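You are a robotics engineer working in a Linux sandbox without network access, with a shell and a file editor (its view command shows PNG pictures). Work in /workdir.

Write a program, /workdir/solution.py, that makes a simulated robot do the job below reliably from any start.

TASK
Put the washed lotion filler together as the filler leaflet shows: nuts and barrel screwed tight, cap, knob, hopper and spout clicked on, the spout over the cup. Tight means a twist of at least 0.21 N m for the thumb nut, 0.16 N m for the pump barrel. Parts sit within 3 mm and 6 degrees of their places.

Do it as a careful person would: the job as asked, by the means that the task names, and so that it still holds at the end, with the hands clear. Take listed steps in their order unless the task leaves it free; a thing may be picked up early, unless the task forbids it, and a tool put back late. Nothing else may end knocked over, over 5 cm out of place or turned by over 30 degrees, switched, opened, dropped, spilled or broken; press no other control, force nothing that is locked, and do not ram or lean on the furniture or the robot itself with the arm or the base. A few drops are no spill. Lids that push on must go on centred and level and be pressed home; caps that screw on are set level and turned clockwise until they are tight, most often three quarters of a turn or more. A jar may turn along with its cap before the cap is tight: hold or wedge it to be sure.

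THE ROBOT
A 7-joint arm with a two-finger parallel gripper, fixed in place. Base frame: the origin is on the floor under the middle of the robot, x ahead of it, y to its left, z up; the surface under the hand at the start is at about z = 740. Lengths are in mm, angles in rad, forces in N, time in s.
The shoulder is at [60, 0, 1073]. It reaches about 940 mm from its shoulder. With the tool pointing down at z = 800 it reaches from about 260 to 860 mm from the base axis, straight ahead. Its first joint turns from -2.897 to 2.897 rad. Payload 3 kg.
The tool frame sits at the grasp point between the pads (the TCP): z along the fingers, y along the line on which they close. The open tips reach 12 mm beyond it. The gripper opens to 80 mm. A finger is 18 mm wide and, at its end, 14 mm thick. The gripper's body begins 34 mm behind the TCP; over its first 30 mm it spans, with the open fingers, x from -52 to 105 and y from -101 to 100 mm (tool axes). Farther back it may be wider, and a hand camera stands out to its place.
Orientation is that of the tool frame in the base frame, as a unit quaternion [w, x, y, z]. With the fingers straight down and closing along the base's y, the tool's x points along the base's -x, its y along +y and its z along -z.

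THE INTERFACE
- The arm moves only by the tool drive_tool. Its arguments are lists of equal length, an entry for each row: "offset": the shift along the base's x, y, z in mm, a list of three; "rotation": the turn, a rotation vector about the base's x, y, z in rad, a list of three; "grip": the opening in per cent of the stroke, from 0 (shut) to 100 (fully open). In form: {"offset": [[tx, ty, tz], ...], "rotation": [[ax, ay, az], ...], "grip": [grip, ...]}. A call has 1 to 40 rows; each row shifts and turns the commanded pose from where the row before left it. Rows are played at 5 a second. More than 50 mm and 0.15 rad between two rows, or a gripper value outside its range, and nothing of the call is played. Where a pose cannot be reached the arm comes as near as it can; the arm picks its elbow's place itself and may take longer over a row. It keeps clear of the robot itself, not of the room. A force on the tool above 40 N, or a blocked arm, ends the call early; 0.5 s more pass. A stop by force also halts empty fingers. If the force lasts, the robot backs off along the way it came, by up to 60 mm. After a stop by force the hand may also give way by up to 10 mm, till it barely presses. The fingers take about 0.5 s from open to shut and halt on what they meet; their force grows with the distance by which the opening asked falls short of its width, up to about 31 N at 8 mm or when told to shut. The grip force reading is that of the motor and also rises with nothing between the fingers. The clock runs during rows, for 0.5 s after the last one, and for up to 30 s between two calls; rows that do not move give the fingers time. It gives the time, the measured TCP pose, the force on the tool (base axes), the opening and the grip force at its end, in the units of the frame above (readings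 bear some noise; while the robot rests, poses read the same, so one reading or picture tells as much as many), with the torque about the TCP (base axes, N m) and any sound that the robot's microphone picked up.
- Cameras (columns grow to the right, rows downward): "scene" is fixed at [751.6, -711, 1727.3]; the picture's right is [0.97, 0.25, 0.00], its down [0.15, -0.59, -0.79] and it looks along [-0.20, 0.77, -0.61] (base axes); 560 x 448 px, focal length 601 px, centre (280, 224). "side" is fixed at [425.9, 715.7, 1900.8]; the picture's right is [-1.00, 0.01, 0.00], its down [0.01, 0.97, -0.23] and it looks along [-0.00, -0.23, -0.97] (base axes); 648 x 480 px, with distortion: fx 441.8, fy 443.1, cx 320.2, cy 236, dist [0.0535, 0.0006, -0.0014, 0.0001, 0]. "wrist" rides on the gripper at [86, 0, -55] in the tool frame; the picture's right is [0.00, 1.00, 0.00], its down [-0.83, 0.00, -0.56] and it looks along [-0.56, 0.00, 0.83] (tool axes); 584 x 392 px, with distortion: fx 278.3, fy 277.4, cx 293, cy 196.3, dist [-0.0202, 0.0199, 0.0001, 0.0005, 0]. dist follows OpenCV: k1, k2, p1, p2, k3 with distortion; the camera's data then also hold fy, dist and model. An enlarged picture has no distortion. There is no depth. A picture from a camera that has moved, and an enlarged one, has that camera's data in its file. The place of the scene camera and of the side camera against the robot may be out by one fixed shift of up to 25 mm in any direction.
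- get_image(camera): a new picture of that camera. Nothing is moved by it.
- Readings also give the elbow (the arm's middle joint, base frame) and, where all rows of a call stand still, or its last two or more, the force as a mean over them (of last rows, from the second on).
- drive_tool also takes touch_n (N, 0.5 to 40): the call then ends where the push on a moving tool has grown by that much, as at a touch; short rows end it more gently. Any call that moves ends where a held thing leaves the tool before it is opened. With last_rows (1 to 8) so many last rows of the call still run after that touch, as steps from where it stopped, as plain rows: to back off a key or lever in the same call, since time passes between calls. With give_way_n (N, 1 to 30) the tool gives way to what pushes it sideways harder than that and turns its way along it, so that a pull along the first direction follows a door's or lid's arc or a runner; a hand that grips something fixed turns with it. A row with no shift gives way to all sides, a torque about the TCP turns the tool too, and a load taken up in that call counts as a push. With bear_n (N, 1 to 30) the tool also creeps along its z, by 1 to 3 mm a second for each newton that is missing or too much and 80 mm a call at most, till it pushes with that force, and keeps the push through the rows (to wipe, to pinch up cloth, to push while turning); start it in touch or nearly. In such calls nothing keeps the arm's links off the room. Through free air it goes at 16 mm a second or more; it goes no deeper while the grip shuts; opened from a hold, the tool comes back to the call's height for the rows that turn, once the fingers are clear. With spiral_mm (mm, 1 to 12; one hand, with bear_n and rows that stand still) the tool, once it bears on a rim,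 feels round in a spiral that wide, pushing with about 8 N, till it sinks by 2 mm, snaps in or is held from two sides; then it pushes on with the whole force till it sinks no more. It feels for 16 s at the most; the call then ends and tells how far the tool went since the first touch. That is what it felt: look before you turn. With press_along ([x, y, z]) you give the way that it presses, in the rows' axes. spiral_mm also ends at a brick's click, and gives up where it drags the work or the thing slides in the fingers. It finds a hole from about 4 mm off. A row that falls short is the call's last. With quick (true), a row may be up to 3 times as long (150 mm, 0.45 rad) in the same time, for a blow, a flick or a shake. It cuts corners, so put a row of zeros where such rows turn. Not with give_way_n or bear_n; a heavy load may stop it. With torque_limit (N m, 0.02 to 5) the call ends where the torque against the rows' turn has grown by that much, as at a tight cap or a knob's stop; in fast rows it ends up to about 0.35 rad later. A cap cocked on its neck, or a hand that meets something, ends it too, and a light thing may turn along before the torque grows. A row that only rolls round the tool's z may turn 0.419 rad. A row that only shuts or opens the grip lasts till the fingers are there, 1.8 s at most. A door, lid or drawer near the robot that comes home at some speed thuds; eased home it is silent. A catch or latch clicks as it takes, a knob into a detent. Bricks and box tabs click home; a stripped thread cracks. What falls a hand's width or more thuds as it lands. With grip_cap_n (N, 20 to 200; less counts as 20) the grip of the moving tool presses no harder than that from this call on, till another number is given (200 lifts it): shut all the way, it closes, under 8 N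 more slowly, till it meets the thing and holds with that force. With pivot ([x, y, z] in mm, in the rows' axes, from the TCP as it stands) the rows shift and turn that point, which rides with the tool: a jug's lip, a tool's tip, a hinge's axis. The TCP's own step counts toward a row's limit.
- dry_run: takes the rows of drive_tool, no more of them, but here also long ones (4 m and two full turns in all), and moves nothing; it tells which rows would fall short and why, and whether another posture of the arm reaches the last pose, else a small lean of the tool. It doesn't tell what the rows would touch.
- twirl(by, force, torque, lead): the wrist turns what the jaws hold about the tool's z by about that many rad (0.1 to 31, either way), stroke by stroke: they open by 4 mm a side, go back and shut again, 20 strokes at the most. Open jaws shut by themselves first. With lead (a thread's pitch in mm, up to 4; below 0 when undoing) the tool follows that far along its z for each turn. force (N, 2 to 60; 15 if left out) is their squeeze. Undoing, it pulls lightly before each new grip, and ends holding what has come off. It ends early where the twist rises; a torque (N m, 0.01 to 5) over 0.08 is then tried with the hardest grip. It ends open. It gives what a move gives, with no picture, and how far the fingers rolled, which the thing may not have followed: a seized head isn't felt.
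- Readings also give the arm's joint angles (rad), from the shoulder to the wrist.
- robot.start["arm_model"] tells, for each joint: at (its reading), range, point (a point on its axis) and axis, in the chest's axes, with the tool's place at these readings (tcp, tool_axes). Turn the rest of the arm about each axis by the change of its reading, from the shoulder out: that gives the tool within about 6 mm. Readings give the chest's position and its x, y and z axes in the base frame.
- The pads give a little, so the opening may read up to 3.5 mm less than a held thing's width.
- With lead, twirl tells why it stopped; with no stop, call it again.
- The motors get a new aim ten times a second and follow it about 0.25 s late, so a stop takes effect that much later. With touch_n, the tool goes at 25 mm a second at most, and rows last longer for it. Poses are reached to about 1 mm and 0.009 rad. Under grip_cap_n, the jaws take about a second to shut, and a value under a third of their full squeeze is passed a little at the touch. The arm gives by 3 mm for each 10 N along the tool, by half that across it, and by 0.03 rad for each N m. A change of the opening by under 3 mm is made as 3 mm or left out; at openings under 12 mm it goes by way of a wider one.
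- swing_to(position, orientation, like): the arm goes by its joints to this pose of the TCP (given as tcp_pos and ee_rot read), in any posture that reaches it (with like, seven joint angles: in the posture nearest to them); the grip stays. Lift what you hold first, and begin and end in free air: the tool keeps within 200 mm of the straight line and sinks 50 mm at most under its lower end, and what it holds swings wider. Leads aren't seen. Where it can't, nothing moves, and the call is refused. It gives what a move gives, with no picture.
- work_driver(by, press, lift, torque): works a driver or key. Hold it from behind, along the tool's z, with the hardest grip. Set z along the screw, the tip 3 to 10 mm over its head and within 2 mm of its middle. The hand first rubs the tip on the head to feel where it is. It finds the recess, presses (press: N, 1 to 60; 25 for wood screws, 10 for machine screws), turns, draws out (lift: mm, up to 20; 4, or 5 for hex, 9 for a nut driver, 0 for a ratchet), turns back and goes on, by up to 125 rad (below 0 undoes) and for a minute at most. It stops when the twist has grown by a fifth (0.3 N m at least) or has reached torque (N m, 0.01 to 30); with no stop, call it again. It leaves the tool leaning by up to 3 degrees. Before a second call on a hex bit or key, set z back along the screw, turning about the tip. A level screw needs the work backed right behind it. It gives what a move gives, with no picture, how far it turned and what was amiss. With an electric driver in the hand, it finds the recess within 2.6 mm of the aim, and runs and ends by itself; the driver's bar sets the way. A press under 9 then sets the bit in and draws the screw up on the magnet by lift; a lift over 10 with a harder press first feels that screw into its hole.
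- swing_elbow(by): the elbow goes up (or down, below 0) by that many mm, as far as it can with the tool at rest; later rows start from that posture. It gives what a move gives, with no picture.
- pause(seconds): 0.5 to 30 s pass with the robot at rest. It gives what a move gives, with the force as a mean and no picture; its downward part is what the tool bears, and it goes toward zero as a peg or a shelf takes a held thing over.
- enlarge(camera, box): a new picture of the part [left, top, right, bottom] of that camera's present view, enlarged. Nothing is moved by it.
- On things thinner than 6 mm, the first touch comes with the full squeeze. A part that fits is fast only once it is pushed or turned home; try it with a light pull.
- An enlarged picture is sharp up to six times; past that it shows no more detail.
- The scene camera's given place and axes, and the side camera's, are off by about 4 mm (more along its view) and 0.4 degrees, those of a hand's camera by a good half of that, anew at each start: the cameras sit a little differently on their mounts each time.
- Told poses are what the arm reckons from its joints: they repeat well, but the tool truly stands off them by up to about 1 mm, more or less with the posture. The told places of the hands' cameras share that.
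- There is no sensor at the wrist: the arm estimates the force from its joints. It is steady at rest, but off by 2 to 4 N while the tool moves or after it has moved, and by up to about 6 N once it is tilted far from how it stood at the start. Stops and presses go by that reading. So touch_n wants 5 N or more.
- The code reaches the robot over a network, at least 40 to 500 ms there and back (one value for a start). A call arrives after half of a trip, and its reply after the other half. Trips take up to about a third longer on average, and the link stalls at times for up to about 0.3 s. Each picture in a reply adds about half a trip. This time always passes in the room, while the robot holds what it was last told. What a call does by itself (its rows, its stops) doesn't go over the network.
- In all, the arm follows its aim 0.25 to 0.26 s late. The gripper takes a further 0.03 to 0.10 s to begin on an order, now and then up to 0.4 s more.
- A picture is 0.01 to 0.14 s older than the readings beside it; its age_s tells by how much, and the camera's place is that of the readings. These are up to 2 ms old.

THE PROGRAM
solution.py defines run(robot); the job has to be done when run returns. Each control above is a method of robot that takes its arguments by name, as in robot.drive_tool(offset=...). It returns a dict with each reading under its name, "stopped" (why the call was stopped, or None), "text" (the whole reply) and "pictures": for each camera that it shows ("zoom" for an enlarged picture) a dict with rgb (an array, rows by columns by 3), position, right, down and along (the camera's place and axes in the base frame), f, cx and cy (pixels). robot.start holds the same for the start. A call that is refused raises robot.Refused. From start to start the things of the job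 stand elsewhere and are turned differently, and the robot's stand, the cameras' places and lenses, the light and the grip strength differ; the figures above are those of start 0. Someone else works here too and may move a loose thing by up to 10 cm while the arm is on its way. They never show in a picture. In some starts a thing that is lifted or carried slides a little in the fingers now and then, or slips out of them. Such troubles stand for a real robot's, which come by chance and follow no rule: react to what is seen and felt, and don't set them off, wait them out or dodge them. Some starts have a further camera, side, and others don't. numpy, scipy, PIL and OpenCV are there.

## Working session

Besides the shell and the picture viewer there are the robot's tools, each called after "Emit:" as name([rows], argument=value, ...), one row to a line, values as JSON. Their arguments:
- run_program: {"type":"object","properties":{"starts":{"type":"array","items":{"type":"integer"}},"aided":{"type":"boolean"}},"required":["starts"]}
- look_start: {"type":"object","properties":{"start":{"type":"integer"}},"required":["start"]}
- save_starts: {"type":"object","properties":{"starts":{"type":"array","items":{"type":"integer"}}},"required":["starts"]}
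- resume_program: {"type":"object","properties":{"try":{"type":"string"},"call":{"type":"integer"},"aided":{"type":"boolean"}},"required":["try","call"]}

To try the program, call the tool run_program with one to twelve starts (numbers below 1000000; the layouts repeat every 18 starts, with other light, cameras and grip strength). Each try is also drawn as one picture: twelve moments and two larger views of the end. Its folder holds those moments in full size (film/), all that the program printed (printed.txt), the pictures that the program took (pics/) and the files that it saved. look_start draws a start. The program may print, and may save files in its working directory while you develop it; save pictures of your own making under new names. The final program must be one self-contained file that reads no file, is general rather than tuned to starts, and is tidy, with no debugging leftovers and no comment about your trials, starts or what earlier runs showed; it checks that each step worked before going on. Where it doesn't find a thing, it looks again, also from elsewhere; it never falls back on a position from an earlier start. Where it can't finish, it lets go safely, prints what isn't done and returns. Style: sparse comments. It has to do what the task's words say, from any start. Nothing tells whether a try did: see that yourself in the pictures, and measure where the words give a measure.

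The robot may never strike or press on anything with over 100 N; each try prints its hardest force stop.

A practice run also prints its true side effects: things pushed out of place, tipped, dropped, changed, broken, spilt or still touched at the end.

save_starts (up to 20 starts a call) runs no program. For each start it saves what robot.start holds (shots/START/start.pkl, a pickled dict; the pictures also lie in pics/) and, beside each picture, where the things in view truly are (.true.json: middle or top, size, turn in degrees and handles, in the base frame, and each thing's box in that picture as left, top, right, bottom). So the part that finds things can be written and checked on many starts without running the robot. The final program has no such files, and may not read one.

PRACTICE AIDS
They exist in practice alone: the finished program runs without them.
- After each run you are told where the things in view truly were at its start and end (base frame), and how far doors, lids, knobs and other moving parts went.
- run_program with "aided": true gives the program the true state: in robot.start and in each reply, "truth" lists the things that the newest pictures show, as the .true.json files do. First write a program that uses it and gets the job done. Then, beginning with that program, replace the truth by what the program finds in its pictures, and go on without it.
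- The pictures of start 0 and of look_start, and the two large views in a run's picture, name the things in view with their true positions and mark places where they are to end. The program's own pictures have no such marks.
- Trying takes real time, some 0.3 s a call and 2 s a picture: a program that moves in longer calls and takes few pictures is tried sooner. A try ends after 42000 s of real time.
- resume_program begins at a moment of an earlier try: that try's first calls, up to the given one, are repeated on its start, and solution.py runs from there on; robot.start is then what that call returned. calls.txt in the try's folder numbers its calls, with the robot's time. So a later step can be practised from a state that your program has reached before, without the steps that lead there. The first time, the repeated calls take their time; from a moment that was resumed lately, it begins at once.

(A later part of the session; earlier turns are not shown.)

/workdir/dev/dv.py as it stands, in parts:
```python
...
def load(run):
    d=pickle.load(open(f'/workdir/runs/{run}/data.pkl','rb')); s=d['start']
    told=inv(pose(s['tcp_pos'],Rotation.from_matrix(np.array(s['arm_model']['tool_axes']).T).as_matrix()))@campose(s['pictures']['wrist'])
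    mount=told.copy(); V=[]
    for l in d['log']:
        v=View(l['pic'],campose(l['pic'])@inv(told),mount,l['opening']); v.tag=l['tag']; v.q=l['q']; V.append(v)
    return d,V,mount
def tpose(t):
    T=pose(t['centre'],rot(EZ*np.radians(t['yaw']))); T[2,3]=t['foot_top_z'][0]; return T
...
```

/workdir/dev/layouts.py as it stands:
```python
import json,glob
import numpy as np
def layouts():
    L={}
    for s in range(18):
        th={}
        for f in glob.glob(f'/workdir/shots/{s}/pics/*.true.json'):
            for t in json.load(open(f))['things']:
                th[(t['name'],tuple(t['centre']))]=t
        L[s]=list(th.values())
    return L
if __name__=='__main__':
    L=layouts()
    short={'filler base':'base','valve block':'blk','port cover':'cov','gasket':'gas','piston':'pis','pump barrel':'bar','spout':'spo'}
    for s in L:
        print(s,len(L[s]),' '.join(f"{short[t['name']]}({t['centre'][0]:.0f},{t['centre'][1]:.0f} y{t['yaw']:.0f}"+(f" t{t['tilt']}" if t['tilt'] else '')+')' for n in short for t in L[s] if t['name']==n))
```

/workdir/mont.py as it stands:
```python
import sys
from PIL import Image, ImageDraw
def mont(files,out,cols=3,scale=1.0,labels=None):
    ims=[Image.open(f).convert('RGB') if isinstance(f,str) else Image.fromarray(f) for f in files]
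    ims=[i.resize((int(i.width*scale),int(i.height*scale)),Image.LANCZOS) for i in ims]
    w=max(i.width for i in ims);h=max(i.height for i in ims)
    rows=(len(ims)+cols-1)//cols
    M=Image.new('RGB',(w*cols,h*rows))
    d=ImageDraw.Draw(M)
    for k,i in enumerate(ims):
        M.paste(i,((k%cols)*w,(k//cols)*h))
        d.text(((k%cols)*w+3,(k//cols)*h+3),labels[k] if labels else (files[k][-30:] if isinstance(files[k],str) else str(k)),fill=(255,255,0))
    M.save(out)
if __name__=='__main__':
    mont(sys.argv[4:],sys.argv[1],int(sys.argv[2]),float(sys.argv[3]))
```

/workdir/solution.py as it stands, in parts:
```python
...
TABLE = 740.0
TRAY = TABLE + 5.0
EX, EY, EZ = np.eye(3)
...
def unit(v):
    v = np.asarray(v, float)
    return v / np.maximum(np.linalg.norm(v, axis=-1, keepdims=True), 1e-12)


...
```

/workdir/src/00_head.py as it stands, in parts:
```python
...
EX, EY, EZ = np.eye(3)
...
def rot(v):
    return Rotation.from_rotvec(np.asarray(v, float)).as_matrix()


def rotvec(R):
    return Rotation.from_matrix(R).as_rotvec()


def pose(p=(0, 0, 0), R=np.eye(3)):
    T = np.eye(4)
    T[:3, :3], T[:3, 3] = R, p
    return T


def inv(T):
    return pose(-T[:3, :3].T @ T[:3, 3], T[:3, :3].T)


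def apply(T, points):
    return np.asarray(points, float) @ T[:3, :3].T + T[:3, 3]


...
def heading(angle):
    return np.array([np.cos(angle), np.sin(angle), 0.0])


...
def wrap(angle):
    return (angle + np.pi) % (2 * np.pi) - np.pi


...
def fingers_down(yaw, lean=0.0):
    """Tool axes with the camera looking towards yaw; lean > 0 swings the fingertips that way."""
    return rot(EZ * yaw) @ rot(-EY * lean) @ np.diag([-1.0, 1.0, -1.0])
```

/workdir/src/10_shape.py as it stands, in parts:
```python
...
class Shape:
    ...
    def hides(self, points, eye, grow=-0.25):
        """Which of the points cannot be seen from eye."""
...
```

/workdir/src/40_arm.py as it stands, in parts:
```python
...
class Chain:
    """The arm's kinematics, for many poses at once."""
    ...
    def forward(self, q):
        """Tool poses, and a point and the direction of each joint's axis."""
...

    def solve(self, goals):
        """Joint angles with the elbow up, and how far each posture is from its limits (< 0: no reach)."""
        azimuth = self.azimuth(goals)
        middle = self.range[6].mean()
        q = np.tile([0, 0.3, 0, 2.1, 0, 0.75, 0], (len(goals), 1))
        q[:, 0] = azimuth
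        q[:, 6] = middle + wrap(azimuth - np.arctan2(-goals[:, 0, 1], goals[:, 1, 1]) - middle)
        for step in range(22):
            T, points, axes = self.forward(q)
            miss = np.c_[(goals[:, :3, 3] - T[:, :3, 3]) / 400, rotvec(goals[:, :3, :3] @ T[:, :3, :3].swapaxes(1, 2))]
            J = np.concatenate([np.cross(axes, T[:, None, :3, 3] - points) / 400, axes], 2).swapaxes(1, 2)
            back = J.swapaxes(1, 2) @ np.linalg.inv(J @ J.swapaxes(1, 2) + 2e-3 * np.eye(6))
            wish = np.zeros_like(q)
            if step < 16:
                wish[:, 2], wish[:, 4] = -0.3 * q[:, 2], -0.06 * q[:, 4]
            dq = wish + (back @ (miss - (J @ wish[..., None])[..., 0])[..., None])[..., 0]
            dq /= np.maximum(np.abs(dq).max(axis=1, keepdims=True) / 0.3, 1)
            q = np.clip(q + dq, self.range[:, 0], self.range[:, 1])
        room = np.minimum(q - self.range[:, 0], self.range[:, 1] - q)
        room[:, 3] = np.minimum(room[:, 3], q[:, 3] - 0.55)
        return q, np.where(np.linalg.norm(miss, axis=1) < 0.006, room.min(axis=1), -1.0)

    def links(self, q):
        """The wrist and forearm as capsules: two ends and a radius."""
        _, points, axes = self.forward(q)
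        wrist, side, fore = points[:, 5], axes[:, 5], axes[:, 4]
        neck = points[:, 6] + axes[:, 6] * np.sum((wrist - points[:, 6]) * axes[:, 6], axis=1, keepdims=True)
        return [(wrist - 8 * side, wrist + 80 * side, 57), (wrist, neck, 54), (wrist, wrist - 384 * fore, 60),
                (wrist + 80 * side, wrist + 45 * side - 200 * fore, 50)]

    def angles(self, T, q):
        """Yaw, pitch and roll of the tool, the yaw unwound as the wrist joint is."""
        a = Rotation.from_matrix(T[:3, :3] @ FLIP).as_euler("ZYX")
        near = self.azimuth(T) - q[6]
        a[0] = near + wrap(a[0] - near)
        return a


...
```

View /tmp/m.png

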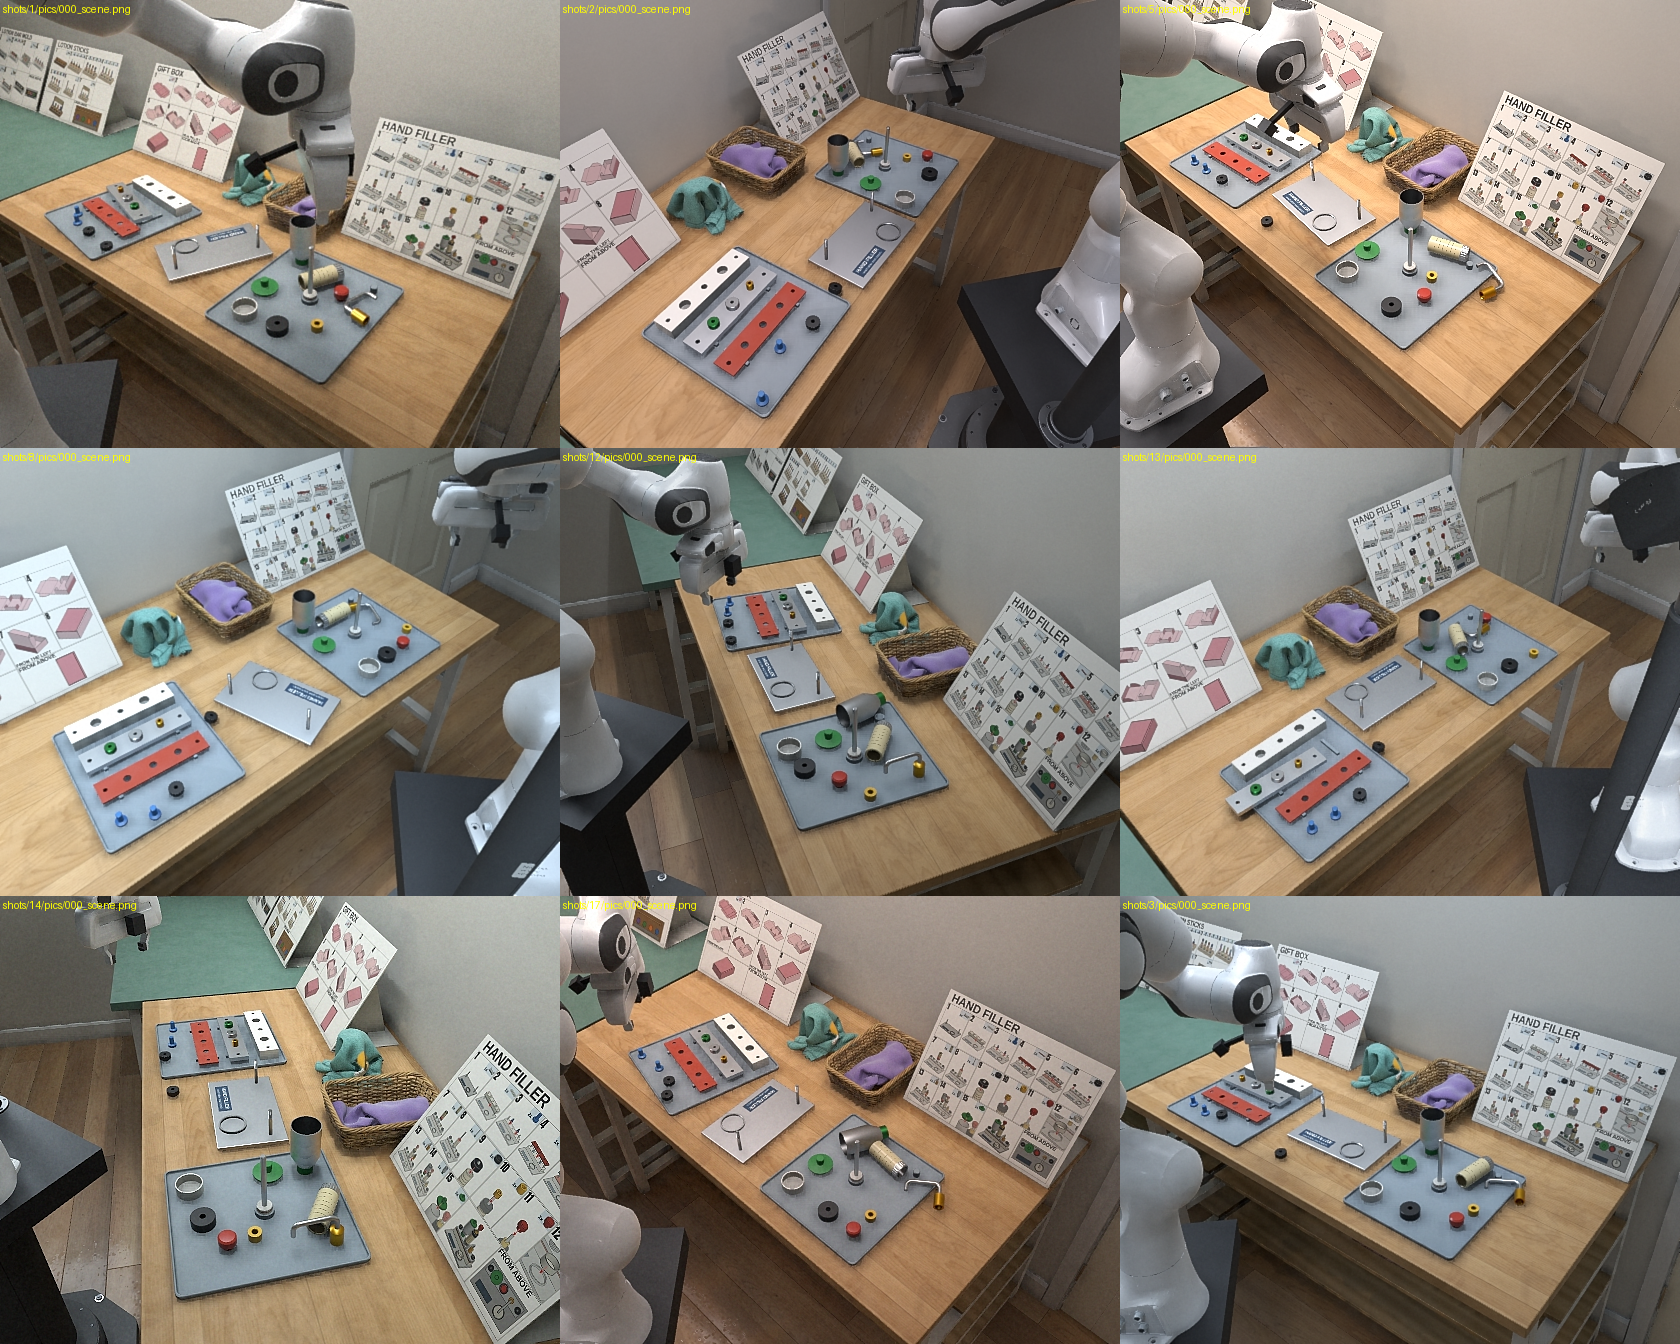

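```bash
cd /workdir && ls runs/006_start0 runs/006_start0/pics | head -30; head -20 runs/006_start0/calls.txt; cat runs/006_start0/pics/$(ls runs/006_start0/pics | grep zoom.json | head -1); du -sh runs; df -h . | tail -1; cat dev/dims.py | head -60
```

```text
runs/006_start0:
calls.txt
data.pkl
film
film.png
pics
printed.txt
solution.py

runs/006_start0/pics:
000_scene.json
000_scene.png
000_side.json
000_side.png
000_wrist.json
000_wrist.png
003_zoom.json
003_zoom.png
006_zoom.json
006_zoom.png
008_zoom.json
008_zoom.png
010_zoom.json
010_zoom.png
013_zoom.json
013_zoom.png
015_zoom.json
015_zoom.png
019_zoom.json
019_zoom.png
1 1.4 s drive_tool
2 4.7 s drive_tool
3 4.9 s enlarge
4 7.0 s drive_tool
5 7.2 s enlarge
6 9.4 s drive_tool
7 9.6 s enlarge
8 11.7 s drive_tool
9 11.9 s enlarge
10 14.1 s drive_tool
11 14.2 s enlarge
12 16.4 s drive_tool
13 16.6 s enlarge
14 19.5 s drive_tool
15 21.6 s drive_tool
16 21.8 s enlarge
17 24.7 s drive_tool
18 24.9 s enlarge
19 27.9 s drive_tool
20 28.1 s enlarge
{"position": [412.0, -219.6, 1140.3], "right": [0.4699, 0.8828, -0.0012], "down": [0.8558, -0.4552, 0.2457], "along": [0.2164, -0.1164, -0.9694], "f": 319.8, "cx": 293.4, "cy": 227.4, "age_s": 0.034}241M	runs
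/dev/vda        252G  1.7G   80G   3% /
exec(open('/workdir/dev/dv.py').read())
def P(*a): return np.array(a,float)
def b_base(d):
    s=Shape().box([-d['L'],-d['W'],0],[d['L'],d['W'],d['t']],weight=1)
    for x in (-1,1): s.lathe([(d['sr'],d['t'],0),(d['sr'],d['sh']-d['sc'],0.3),(d['sr2'],d['sh'],0.6)],(x*d['sx'],d['sy']))
    s.ring(P(d['rx'],d['ry'],d['rz']),d['ri']).ring(P(d['rx'],d['ry'],d['rz']),d['ro'])
    s.outline([(d['x0'],d['y0'],d['t']+d['lt']),(d['x1'],d['y0'],d['t']+d['lt']),(d['x1'],d['y1'],d['t']+d['lt']),(d['x0'],d['y1'],d['t']+d['lt'])])
    return s
def b_block(d):
    s=Shape().box([-d['L'],-d['W'],0],[d['L'],d['W'],d['t']],weight=1)
    for x,r in ((-d['sx'],'r1'),(d['sx'],'r1'),(-d['px'],'r2'),(d['px'],'r2'),(0,'r3')): s.ring(P(x,0,d['t']),d[r])
    return s
def b_gasket(d):
    s=Shape().box([-d['L'],-d['W'],0],[d['L'],d['W'],d['t']],weight=1)
    for x,r in ((-d['sx'],'r1'),(d['sx'],'r1'),(-d['px'],'r2'),(d['px'],'r2'),(0,'r3')): s.ring(P(x,0,d['t']),d[r])
    return s
def b_cover(d):
    s=Shape().box([-d['L'],-d['W'],0],[d['L'],d['W'],d['t']],weight=1)
    for x in (-1,1): s.ring(P(x*d['sx'],0,d['t']),d['r1'])
    for x,k in ((-d['px'],'g'),(0,'m'),(d['px'],'y')):
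        s.lathe([(d[k+'r'],d['t'],0.5),(d[k+'r'],d[k+'h']-d[k+'c'],0.3),(d[k+'t'],d[k+'h'],0.3),(d[k+'i'],d[k+'h'],1)],(x,0))
    return s
def b_valve(d): return Shape().lathe([(d['R'],0,.5),(d['R'],d['z1'],1),(d['r'],d['z2'],1),(d['r'],d['z3'],.5),(d['r2'],d['h'],.5)])
def b_nut(d): return Shape().lathe([(d['R'],0,.3),(d['R'],d['z1'],0),(d['r'],d['h'],1),(d['i'],d['h'],1)])
def b_knob(d): return Shape().lathe([(10,0,0),(10,d['z0'],0),(d['R'],d['z0'],1),(d['R'],d['z1'],1),(d['r'],d['h'],1)])
def b_collar(d): return Shape().lathe([(d['R'],0,1),(d['R'],d['h'],1),(d['i'],d['h'],1)])
def b_cup(d): return Shape().lathe([(d['R0'],0,1),(d['R'],d['h'],1),(d['i'],d['h'],1)])
def b_lid(d): return Shape().lathe([(25,0,0),(25,d['z0'],0),(d['R'],d['z0'],1),(d['R'],d['z1'],1),(d['r'],d['z2'],.5),(d['r'],d['z3'],.5),(d['r2'],d['h'],1)])
def b_cap(d): return Shape().lathe([(d['R'],0,1),(d['R'],d['z1'],.5),(d['r'],d['h'],.5),(d['i'],d['h'],1)])
def b_piston(d): return Shape().lathe([(d['R'],0,0),(d['R'],d['z1'],1),(d['r'],d['z1'],0.3),(d['r'],d['z3'],.5),(d['r2'],d['h'],1)])
def b_hopper(d): return Shape().lathe([(d['r'],0,1),(d['r'],d['z1'],1),(d['R'],d['z2'],0),(d['R'],d['h'],1),(d['i'],d['h'],1)])
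def b_barrel(d):
    s=Shape().lathe([(d['R'],0,.5),(d['R'],d['z1'],0),(d['r'],d['z1'],1),(d['r'],d['h']-d['c'],.5),(d['i'],d['h'],1)])
    for k in range(6): s.ring(P(0,0,d['g0']+k*d['gs']),d['r'],weight=0.0001)
    return s
def b_spout(d):
    s=Shape().lathe([(d['R'],0,1),(d['R'],d['z1'],1),(d['r2'],d['z2'],.3)])
    b=d['b']; H=d['H']; Y=d['Y']; a=np.linspace(0,np.pi/2,4)
    path=[(0,0,d['z2'])]+[(0,-b+b*np.cos(t),H-b+b*np.sin(t)) for t in a]+[(0,-Y+b-b*np.sin(t),H-b+b*np.cos(t)) for t in a]+[(0,-Y,d['e'])]
    for p,q in zip(path,path[1:]): s.cone(p,q,d['r'],d['r'])
    s.ring(P(0,-Y,d['e']),d['r'])
    return s
M={'filler base':(b_base,dict(L=125,W=75,t=8,sr=4,sh=75,sc=2,sr2=2.8,sx=100,sy=40,rx=55,ry=-37,rz=12,ri=27.5,ro=30,x0=-100,x1=0,y0=-60,y1=-30,lt=0.2)),
'valve block':(b_block,dict(L=115,W=25,t=28,sx=100,px=55,r1=4.8,r2=12,r3=7)),
'gasket':(b_gasket,dict(L=115,W=25,t=4,sx=100,px=55,r1=4.8,r2=8,r3=8)),
'port cover':(b_cover,dict(L=115,W=25,t=10,sx=100,px=55,r1=4.8,gr=12,gh=24,gc=1.5,gt=10.5,gi=4,mr=13.5,mh=24,mc=1.5,mt=12,mi=4,yr=8,yh=26,yc=1.5,yt=6.5,yi=4)),
'check valve':(b_valve,dict(R=11.3,z1=5,z2=7,r=6,z3=27.5,r2=4.8,h=29)),
'thumb nut':(b_nut,dict(R=14.7,z1=16,r=14,h=17,i=4.2)),
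'plunger knob':(b_knob,dict(z0=11,R=16,z1=23.5,r=13,h=27)),
'dose collar':(b_collar,dict(R=12,h=16,i=6.2)),
'drip cup':(b_cup,dict(R0=26,R=26,h=22,i=24)),
'hopper lid':(b_lid,dict(z0=8,R=29.5,z1=11,z2=14,r=9,z3=28.5,r2=7.8,h=30)),
'barrel cap':(b_cap,dict(R=22.5,z1=17,r=21.7,h=18,i=5.6)),
'piston':(b_piston,dict(R=14,z1=18,r=4.7,z3=133,r2=3.3,h=135)),
'hopper':(b_hopper,dict(r=15.5,z1=18,z2=50,R=28,h=115,i=26.5)),
'pump barrel':(b_barrel,dict(R=18.7,z1=15,r=18,h=95,c=1,i=14.5,g0=25,gs=10)),
'spout':(b_spout,dict(R=12,z1=28,r2=4.5,z2=32,b=12,H=64,Y=77,e=38,r=4))}
def bundle(items,mount=None,ms=(0,)*6,ds=1.5,vs=(0.3,0.0006),reach=(3,2,1.2,0.8,0.5,0.35,0.3),fixed=()):
    """items: [name,T,views,poseslack]; shared dims by name; optional mount correction"""
    names=sorted({i[0] for i in items}); keys=[(n,k) for n in names for k in M[n][1]]
```

```bash
cd /workdir && python3 - <<'E'
import re
s=open('src/40_arm.py').read()
old=s[s.index("    def solve(self, goals):"):s.index("    def links(self, q):")]
new='''    def solve(self, goals):
        """Joint angles with the elbow up, and how far each posture is from its limits (< 0: no reach)."""
        azimuth = self.azimuth(goals)
        middle = self.range[6].mean()
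        q = np.tile([0, 0.5, 0, 1.8, 0, 0.85, 0], (len(goals), 1))
        q[:, 0] = azimuth
        q[:, 6] = middle + wrap(azimuth - np.arctan2(-goals[:, 0, 1], goals[:, 1, 1]) - middle)
        low, high = self.range.T + [[0, 0, 0, 0.4, 0, 0, -1], [0, 0, 0, 0, 0, 0, 1]]
        for step in range(30):
            T, points, axes = self.forward(q)
            miss = np.c_[(goals[:, :3, 3] - T[:, :3, 3]) / 400, rotvec(goals[:, :3, :3] @ T[:, :3, :3].swapaxes(1, 2))]
            J = np.concatenate([np.cross(axes, T[:, None, :3, 3] - points) / 400, axes], 2).swapaxes(1, 2)
            back = J.swapaxes(1, 2) @ np.linalg.inv(J @ J.swapaxes(1, 2) + (3e-3 if step < 20 else 2e-4) * np.eye(6))
            wish = np.zeros_like(q)
            if step < 20:
                wish[:, 2], wish[:, 4] = -0.3 * q[:, 2], -0.06 * q[:, 4]
            dq = wish + (back @ (miss - (J @ wish[..., None])[..., 0])[..., None])[..., 0]
            dq /= np.maximum(np.abs(dq).max(axis=1, keepdims=True) / 0.3, 1)
            q = np.clip(q + dq, low, high)
        room = np.minimum(q - self.range[:, 0], self.range[:, 1] - q)
        room[:, 3] = np.minimum(room[:, 3], q[:, 3] - 0.55)
        return q, np.where(np.linalg.norm(miss, axis=1) < 0.006, room.min(axis=1), -1.0)

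'''
open('src/40_arm.py','w').write(s.replace(old,new))
E
cat > /tmp/a.py <<'E'
exec(open('/workdir/dev/dv.py').read())
sys.path.insert(0,'/workdir/dev')
from layouts import layouts
L=layouts()
st=pickle.load(open('/workdir/shots/0/start.pkl','rb')); C=Chain(st)
for s in (9,17,1,6,8,7):
  for nm in ('valve block','port cover'):
    t=[t for t in L[s] if t['name']==nm][0]; T=tpose(t); yw=np.radians(t['yaw'])
    if np.hypot(T[0,3]-60,T[1,3])<785: continue
    print(s,nm,np.hypot(T[0,3]-60,T[1,3]).round())
    if heading(yw)@T[:3,3]>0: yw+=np.pi
    for off in (0,25,50):
        G=[];lab=[]
        for flip in (0,1):
            for lean in (0,.15,.3,.45,.6,.75):
                G.append(pose(T[:3,3]+heading(yw)*off+EZ*22,fingers_down(yw+flip*np.pi,-lean if flip==0 else lean)))
        q,r=C.solve(np.array(G)); print('   ',off,r[:6],r[6:], q[3],q[5])
print()
for r in (450,550,650,750):
    G=np.array([pose([60+r,0,800],fingers_down(np.pi,-l)) for l in (.4,.6,.8,1.0,1.2,1.4,1.57)]); q,m=C.solve(G); print('outward',r,m,q[:,5])
    G=np.array([pose([60+r,0,800],fingers_down(0,-l)) for l in (.4,.6,.8,1.0,1.2,1.4,1.57)]); q,m=C.solve(G); print('inward',r,m,q[:,5])
    for y in (-1.57,1.57,2.3,-2.3):
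        G=np.array([pose([60+r,0,800],fingers_down(y,-l)) for l in (.4,.6,.8,1.0,1.2,1.4,1.57)]); q,m=C.solve(G); print('side',y,r,m,q[2])
E
python3 /tmp/a.py
```

```text
9 valve block 869.0
    0 [-1. -1. -1. -1. -1. -1.] [-1. -1. -1. -1. -1. -1.] [1.26 1.7  0.25 0.5  0.16 1.22 1.91] [1.2  1.73 0.35 0.5  0.38 1.09 1.71]
    25 [-1. -1. -1. -1. -1. -1.] [-1. -1. -1. -1. -1. -1.] [1.23 1.68 0.27 0.5  0.16 1.2  1.87] [1.1  1.45 0.31 0.8  0.49 0.91 1.58]
    50 [-1. -1. -1. -1. -1. -1.] [-1. -1. -1. -1. -1. -1.] [1.15 1.36 0.2  0.78 0.26 0.96 1.78] [1.1  1.47 0.26 0.58 0.57 0.95 1.53]
9 port cover 803.0
    0 [-1.    0.03  0.16  0.33  0.51  0.58] [-1.    0.31  0.45  0.54  0.58  0.58] [1.28 1.15 0.12 1.09 0.43 0.74 1.75] [1.18 1.15 0.23 1.16 0.8  0.68 1.37]
    25 [-0.04  0.07  0.21  0.38  0.57  0.62] [0.28 0.46 0.56 0.63 0.63 0.62] [1.24 1.1  0.13 1.18 0.45 0.71 1.7 ] [1.14 1.11 0.23 1.23 0.82 0.68 1.32]
    50 [-0.01  0.11  0.25  0.43  0.62  0.65] [0.44 0.57 0.65 0.67 0.67 0.65] [1.2  1.06 0.13 1.26 0.47 0.69 1.65] [1.1  1.07 0.23 1.29 0.84 0.69 1.27]
17 valve block 832.0
    0 [-1.   -1.   -0.1   0.07  0.27  0.49] [-1.   -1.    0.14  0.36  0.46  0.49] [1.25 1.27 0.11 0.91 0.37 0.7  2.01] [1.15 1.24 0.26 1.06 0.76 0.52 1.57]
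    25 [-1.   -0.17 -0.04  0.13  0.34  0.55] [-1.    0.15  0.4   0.52  0.56  0.55] [1.21 1.18 0.12 1.07 0.4  0.64 1.95] [1.1  1.17 0.28 1.17 0.8  0.5  1.49]
    50 [-0.23 -0.13  0.    0.19  0.41  0.61] [0.1  0.4  0.56 0.61 0.62 0.61] [1.18 1.12 0.14 1.2  0.42 0.59 1.89] [1.05 1.12 0.3  1.27 0.83 0.48 1.42]
1 valve block 822.0
    0 [-1.   -1.   -0.07  0.09  0.3   0.53] [-1.   -1.    0.32  0.46  0.53  0.53] [1.29 1.22 0.12 1.01 0.38 0.66 1.98] [1.18 1.2  0.28 1.13 0.78 0.5  1.53]
    25 [-1.   -0.16 -0.03  0.15  0.37  0.59] [-1.    0.32  0.5   0.59  0.6   0.59] [1.26 1.14 0.13 1.15 0.41 0.6  1.93] [1.13 1.14 0.3  1.24 0.82 0.48 1.46]
    50 [-0.22 -0.12  0.02  0.21  0.44  0.63] [0.3  0.51 0.63 0.65 0.65 0.63] [1.22 1.08 0.15 1.27 0.44 0.56 1.87] [1.08 1.09 0.32 1.33 0.86 0.46 1.39]
1 port cover 789.0
    0 [-0.03 -0.1  -0.22 -0.39 -0.61 -0.78] [0.3  0.56 0.67 0.69 0.68 0.6 ] [ 1.38  1.04  0.15  1.37  0.34  0.38 -4.04] [ 1.07  1.13  0.57  1.48  0.44  0.06 -4.43]
    25 [-0.05 -0.13 -0.26 -0.44 -0.66 -0.76] [0.54 0.7  0.74 0.75 0.72 0.58] [ 1.34  0.98  0.17  1.49  0.36  0.33 -4.09] [ 0.97  1.11  0.64  1.59  0.36  0.01 -4.41]
    50 [-0.06 -0.16 -0.3  -0.49 -0.7  -0.74] [0.71 0.77 0.8  0.8  0.7  0.54] [ 1.3   0.92  0.2   1.6   0.38  0.29 -4.14] [ 0.88  1.1   0.69  1.7   0.28 -0.03 -4.39]
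6 valve block 821.0
    0 [-1.   -1.    0.11  0.26  0.43  0.47] [-1.   -1.    0.21  0.36  0.43  0.47] [0.6  1.26 0.11 0.91 0.41 0.79 1.81] [0.51 1.24 0.22 1.02 0.77 0.7  1.44]
    25 [-1.    0.03  0.16  0.32  0.5   0.54] [-1.    0.22  0.39  0.49  0.54  0.54] [0.57 1.19 0.12 1.04 0.43 0.75 1.76] [0.47 1.19 0.23 1.11 0.79 0.69 1.38]
    50 [-0.04  0.07  0.2   0.37  0.56  0.58] [0.19 0.4  0.52 0.59 0.59 0.58] [0.53 1.14 0.13 1.14 0.44 0.72 1.7 ] [0.43 1.14 0.23 1.19 0.81 0.69 1.33]
8 valve block 820.0
    0 [-1.   -1.    0.07  0.23  0.42  0.5 ] [-1.   -1.    0.25  0.39  0.47  0.5 ] [1.24 1.24 0.11 0.95 0.4  0.75 1.85] [1.14 1.22 0.23 1.06 0.78 0.65 1.46]
    25 [-1.   -0.01  0.12  0.28  0.48  0.56] [-1.    0.26  0.43  0.52  0.56  0.56] [1.2  1.17 0.12 1.07 0.43 0.71 1.79] [1.1  1.17 0.24 1.15 0.8  0.64 1.4 ]
    50 [-0.08  0.02  0.16  0.34  0.53  0.6 ] [0.23 0.43 0.55 0.61 0.61 0.6 ] [1.16 1.12 0.13 1.18 0.45 0.68 1.74] [1.06 1.13 0.25 1.23 0.83 0.63 1.34]
7 valve block 816.0
    0 [-1.   -0.1   0.03  0.2   0.4   0.54] [-1.    0.07  0.35  0.47  0.54  0.54] [1.26 1.21 0.12 1.02 0.41 0.7  1.88] [1.16 1.19 0.25 1.12 0.79 0.58 1.46]
    25 [-0.15 -0.06  0.08  0.25  0.46  0.59] [-0.02  0.35  0.5   0.59  0.6   0.59] [1.23 1.14 0.13 1.15 0.43 0.65 1.82] [1.11 1.14 0.26 1.22 0.82 0.57 1.4 ]
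    50 [-0.13 -0.02  0.13  0.31  0.52  0.63] [0.33 0.51 0.62 0.64 0.64 0.63] [1.19 1.09 0.14 1.25 0.45 0.62 1.77] [1.07 1.1  0.27 1.3  0.85 0.57 1.34]

outward 450 [ 0.21 -1.   -1.   -1.   -1.   -1.   -1.  ] [-0.36 -0.58 -0.58 -0.58 -0.58 -0.58 -0.58]
inward 450 [0.78 0.94 1.09 0.96 0.81 0.64 0.49] [0.87 1.14 1.4  1.65 1.9  2.15 2.36]
side -1.57 450 [0.57 0.63 0.69 0.75 0.83 0.91 0.91] [-0.32  0.42  0.1   2.35  1.01  0.91  0.48]
side 1.57 450 [0.57 0.63 0.69 0.75 0.83 0.91 0.91] [ 0.32  0.42 -0.1   2.35 -1.01  0.91 -0.48]
side 2.3 450 [0.52 0.53 0.51 0.49 0.5  0.53 0.58] [ 0.31  0.33 -0.18  2.53 -1.87  0.62 -0.37]
side -2.3 450 [0.52 0.53 0.51 0.49 0.5  0.53 0.58] [-0.31  0.33  0.18  2.53  1.87  0.62  0.37]
outward 550 [ 0.4   0.08 -1.   -1.   -1.   -1.   -1.  ] [-0.18 -0.5  -0.58 -0.58 -0.58 -0.58 -0.58]
inward 550 [ 1.1   0.98  0.83  0.56 -1.   -1.   -1.  ] [1.05 1.34 1.63 1.94 2.42 3.12 3.12]
side -1.57 550 [0.89 0.95 1.01 1.05 0.96 0.85 0.76] [-0.31  0.6   0.13  2.03  0.92  0.96  0.65]
side 1.57 550 [0.89 0.95 1.01 1.05 0.96 0.85 0.76] [ 0.31  0.6  -0.13  2.03 -0.92  0.96 -0.65]
side 2.3 550 [0.75 0.76 0.51 0.8  0.79 0.81 0.84] [ 1.15  0.95 -1.1   2.3  -1.03 -0.07 -0.84]
side -2.3 550 [0.64 0.76 0.51 0.8  0.79 0.81 0.84] [-1.15  0.95  1.1   2.3   1.04 -0.06  0.82]
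outward 650 [ 0.51  0.28 -1.   -1.   -1.   -1.   -1.  ] [ 0.02 -0.29 -0.58 -0.58 -0.58 -0.58 -0.58]
inward 650 [ 0.8   0.43 -1.   -1.   -1.   -1.   -1.  ] [1.29 1.65 2.42 3.12 3.12 3.12 3.08]
side -1.57 650 [0.96 0.97 0.91 0.83 0.74 0.63 0.53] [-0.29  0.82  0.14  1.64  0.81  1.05  0.83]
side 1.57 650 [1.01 0.97 0.91 0.83 0.74 0.63 0.53] [ 0.29  0.82 -0.14  1.64 -0.81  1.05 -0.83]
side 2.3 650 [0.91 0.86 0.88 0.83 0.75 0.69 0.62] [ 0.58  0.76 -0.58  1.94 -1.27  0.31 -0.89]
side -2.3 650 [0.37 0.8  0.89 0.84 0.76 0.7  0.62] [-0.57  0.76  0.57  1.94  1.27  0.31  0.89]
outward 750 [ 0.51  0.5   0.21 -1.   -1.   -1.   -1.  ] [ 0.24 -0.07 -0.36 -0.58 -0.58 -0.58 -0.58]
inward 750 [-1. -1. -1. -1. -1. -1. -1.] [1.94 3.12 3.12 3.12 3.11 3.05 2.99]
side -1.57 750 [ 0.65  0.58  0.48  0.35  0.14 -1.   -1.  ] [-0.25  1.15  0.14  1.03  0.7   1.23  1.05]
side 1.57 750 [ 0.65  0.58  0.48  0.35  0.14 -1.   -1.  ] [ 0.25  1.15 -0.14  1.03 -0.7   1.23 -1.05]
side 2.3 750 [0.83 0.83 0.8  0.76 0.7  0.62 0.54] [ 0.34  0.93 -0.37  1.56 -1.05  0.43 -1.2 ]
side -2.3 750 [0.19 0.51 0.8  0.76 0.7  0.62 0.54] [-0.34  0.93  0.37  1.56  1.05  0.43  1.2 ]
```

```bash
cd /workdir && cat > /tmp/a.py <<'E'
exec(open('/workdir/dev/dv.py').read())
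sys.path.insert(0,'/workdir/dev')
from layouts import layouts
L=layouts()
st=pickle.load(open('/workdir/shots/0/start.pkl','rb')); C=Chain(st)
# wrist centre distance needed: min over q7 of |shoulder - wrist|
sh=C.point[0]
print(np.linalg.norm(C.point[3]-sh),np.linalg.norm(C.point[5]-C.point[3]))
w=apply(inv(C.tool),C.point[5]); print(w)
for s in (9,17):
    t=[t for t in L[s] if t['name']=='valve block'][0]; T=tpose(t); yw=np.radians(t['yaw'])
    for roll in (0,0.08,0.15):
      for off in (0,25,50,90):
        out=[]
        for lean in (0,.15,.3,.45,.6,.75,.9):
            R=rot(heading(yw)*roll)@fingers_down(yw,-lean)
            G=pose(T[:3,3]+heading(yw)*off+EZ*22,R)
            s_=apply(inv(G),sh)
            out.append(np.hypot(np.hypot(s_[0],s_[1])-np.hypot(w[0],w[1]),s_[2]-w[2]))
        print(s,roll,off,np.array(out).round())
for q4 in (.467,.55,.65,.75,.9): 
    q=np.array([[0,0,0,q4,0,0,0]]); print(q4,np.linalg.norm(C.forward(q)[1][0,5]-sh))
E
python3 /tmp/a.py
```

```text
326.57063554459387 392.73508883215413
[  78.92  -39.05 -207.07]
9 0 0 [788. 774. 763. 754. 747. 742. 740.]
9 0 25 [776. 763. 752. 743. 737. 733. 732.]
9 0 50 [764. 752. 742. 734. 728. 725. 724.]
9 0 90 [747. 736. 727. 720. 715. 713. 712.]
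9 0.08 0 [775. 762. 751. 743. 737. 734. 733.]
9 0.08 25 [762. 750. 740. 732. 727. 725. 724.]
9 0.08 50 [751. 739. 730. 723. 718. 716. 716.]
9 0.08 90 [733. 723. 714. 708. 705. 703. 705.]
9 0.15 0 [764. 751. 741. 734. 729. 727. 728.]
9 0.15 25 [751. 739. 730. 723. 719. 718. 718.]
9 0.15 50 [740. 728. 720. 713. 710. 709. 710.]
9 0.15 90 [722. 712. 704. 699. 696. 696. 698.]
17 0 0 [750. 731. 715. 701. 691. 684. 679.]
17 0 25 [733. 714. 698. 685. 675. 669. 664.]
17 0 50 [716. 698. 683. 670. 661. 654. 650.]
17 0 90 [690. 673. 659. 647. 638. 632. 629.]
17 0.08 0 [739. 721. 705. 693. 684. 678. 675.]
17 0.08 25 [722. 704. 689. 677. 668. 663. 660.]
17 0.08 50 [705. 688. 673. 661. 653. 648. 645.]
17 0.08 90 [679. 662. 648. 638. 630. 625. 623.]
17 0.15 0 [731. 713. 698. 686. 678. 673. 671.]
17 0.15 25 [713. 696. 681. 670. 663. 658. 656.]
17 0.15 50 [696. 679. 665. 655. 647. 643. 641.]
17 0.15 90 [670. 653. 640. 631. 624. 620. 619.]
0.467 719.3055530011196
0.55 718.693489617018
0.65 716.3265054748358
0.75 712.1844906303181
0.9 702.6677665510797
```

```bash
cd /workdir && cat > src/50_scene.py <<'E'
# ---------------------------------------------------------------- room to move

def kind_of(name):
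    return name.split()[0]


def shape_of(name):
    return SHAPES[kind_of(name)]


class Boxes:
    def __init__(self, rows):
        low, high = (np.array([row[k] for row in rows], float) for k in (0, 1))
        self.middle, self.half = (low + high) / 2, (high - low) / 2
        self.axes = rot([EY * (row[2] if len(row) > 2 else 0.0) for row in rows])
        signs = np.array(list(itertools.product((-1, 1), repeat=3)))
        self.corners = (self.middle[:, None] + (signs * self.half[:, None]) @ self.axes.swapaxes(1, 2)).reshape(-1, 3)

    def distance(self, points):
        if not len(points):
            return np.inf
        d = np.abs((points[None] - self.middle[:, None]) @ self.axes) - self.half[:, None]
        return float((np.linalg.norm(np.maximum(d, 0), axis=2) + np.minimum(d.max(axis=2), 0)).min())


HAND_BOXES, FINGER_BOXES = Boxes(HAND), Boxes(FINGER)
ROOMY = 25.0


class Scene:
    """Where the parts are, and how much room the robot has among them."""

    def __init__(self, chain):
        self.chain, self.places = chain, {}
        self.fence = np.zeros((0, 3))

    def others(self, *skip):
        return [(shape_of(name), T) for name, T in self.places.items() if name not in skip]

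    def cloud(self, names):
        return np.vstack([np.zeros((0, 3))] + [apply(self.places[n], shape_of(n).skin) for n in names if n in self.places])

    def fence_off(self):
        """Keep away from what stands behind the parts: low things first, tall ones farther back."""
        points = self.cloud(self.places)[:, :2]
        (_, _), size, angle = cv2.minAreaRect(points.astype(np.float32))
        along = heading(np.radians(angle) + (0 if size[0] > size[1] else np.pi / 2))
        out = np.cross(along, EZ)
        out *= np.sign(out[:2] @ points.mean(axis=0))
        edge = np.percentile(points @ out[:2], 99)
        section = [(70, 0), (70, 30), (70, 60), (70, 90), (100, 95), (130, 100), (160, 100)]
        section += [(160 + 0.35 * h, 100 + h) for h in range(25, 260, 25)]
        span = points @ along[:2]
        self.fence = np.array([along * s + out * (edge + d) + EZ * (TABLE + h)
                               for s in np.arange(span.min() - 200, span.max() + 200, 20) for d, h in section])

    def room(self, tools, opening, touch=(), load=None, joints=None):
        """The least clearance at each tool pose. Fingers and load may touch the parts named in touch."""
        tools = np.reshape(tools, (-1, 4, 4))
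        free = np.vstack([self.cloud(n for n in self.places if n not in touch), self.fence])
        points = np.vstack([free, self.cloud(touch)])
        gap = EY * opening / 2
        tips = np.vstack([FINGER_BOXES.corners + gap, (FINGER_BOXES.corners + gap) * [1, -1, 1]])
        links = [] if joints is None else self.chain.links(joints)
        result = np.zeros(len(tools))
        for k, tool in enumerate(tools):
            local = apply(inv(tool), points)
            near = np.all(np.abs(local - [27, 0, -90]) < np.array([85, 105, 75]) + ROOMY, axis=1)
            room = min(ROOMY, HAND_BOXES.distance(local[near]), apply(tool, HAND_BOXES.corners)[:, 2].min() - TRAY - 3)
            side = local[:len(free)]
            side = side[np.all(np.abs(side - [0, 0, -15]) < [20, opening / 2 + 37, 35], axis=1)]
            side[:, 1] = np.abs(side[:, 1])
            room = min(room, 3 * FINGER_BOXES.distance(side - gap), 12 * (apply(tool, tips)[:, 2].min() - TABLE))
            for a, b, radius in links:
                a, b = a[k], b[k]
                low = min(a[2], b[2]) - radius - 8
                high = points[points[:, 2] > low - ROOMY]
                t = np.clip((high - a) @ (b - a) / max((b - a) @ (b - a), 1e-6), 0, 1)[:, None]
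                room = min(room, low - TRAY, np.linalg.norm(high - a - t * (b - a), axis=1).min(initial=999) - radius - 8)
            if load is not None:
                shape, T = load[0], tool @ load[1]
                inner = apply(inv(T), free)
                inner = inner[np.all((inner > shape.skin.min(axis=0) - ROOMY) & (inner < shape.skin.max(axis=0) + ROOMY), axis=1)]
                room = min(room, shape.distance(inner).min() if len(inner) else ROOMY)
            result[k] = room
        return result

    def visible(self, points, eye, skip=(), extra=()):
        """The share of the points that an eye sees past the other parts."""
        hidden = np.zeros(len(points), bool)
        centre = points.mean(axis=0)
        for shape, T in self.others(*skip) + list(extra):
            if np.linalg.norm(T[:2, 3] - centre[:2]) < 260:
                hidden |= shape.hides(apply(inv(T), points), apply(inv(T), eye))
        return 1 - hidden.mean()

    def route(self, start, joints, goal, opening, touch=(), load=None):
        """The lowest way up, across and down that has room, and the room it has."""
        chain = self.chain
        first, last = chain.angles(start, joints), chain.angles(goal, chain.solve(goal[None])[0][0])
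        a, b = start[:3, 3], goal[:3, 3]
        steps = int(max(np.linalg.norm((b - a)[:2]) / 25, np.abs(last - first).max() / 0.14)) + 2
        t = np.linspace(0, 1, steps)[:, None]
        way = np.tile(np.eye(4), (steps, 1, 1))
        way[:, :3, :3] = Rotation.from_euler("ZYX", first + t * (last - first)).as_matrix() @ FLIP
        wanted = min(16.0, self.room([start, goal], opening, touch, load).min() - 1.5)
        hang = [] if load is None else apply(load[1], load[0].skin)
        best = (-np.inf, None)
        for height in [None, *np.arange(max(a[2], b[2]), 1130, 30.0)]:
            for pull in (0, 50, 110):
                way[:, :3, 3] = a + t * (b - a)
                if height is not None:
                    way[:, 2, 3] = height
                way[:, :3, 3] -= pull * np.sin(np.pi * t) ** 0.6 * unit(way[:, :3, 3] * [1, 1, 0])
                q, reach = chain.solve(way)
                reached = reach[1:-1].min(initial=1) > -0.06
                if reached:
                    break
            room = self.room(way, opening, touch, load, q).min() - (0 if reached else 20)
            if len(hang):
                lowest = (way[:, 2, :3] @ hang.T).min(axis=1) + way[:, 2, 3]
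                if lowest.min() < min(lowest[0], lowest[-1], TRAY + 22) - 1:
                    room = min(room, 0)
            if room > best[0] + 1:
                best = (room, list(way.copy()) + [goal])
            if room >= wanted:
                break
        return best[1], best[0]
E
cat > dev/build.py <<'E'
"""python3 dev/build.py [final | devfile [run_folder step]]"""
import sys,glob,pickle,base64,zlib,os
os.chdir('/workdir')
src=[open(f).read() for f in sorted(glob.glob('src/*.py'))]
text='\n\n'.join(s.rstrip('\n')+'\n' for s in src)
if sys.argv[1]!='final':
    state=None
    if len(sys.argv)>3:
        marks=pickle.load(open(f'runs/{sys.argv[2]}/marks.pkl','rb'))
        state=marks[sys.argv[3]]
        print('resume try',sys.argv[2],'call',state['call'])
    text+='\n\nSTATE=%r\n'%(base64.b64encode(zlib.compress(pickle.dumps(state))) if state else None)
    text+=open('dev/harness.py').read()+'\n'+open(f'dev/{sys.argv[1]}.py').read()
open('solution.py','w').write(text)
compile(text,'solution.py','exec'); print(len(text.splitlines()),'lines')
E
```

```text
(no output)
```

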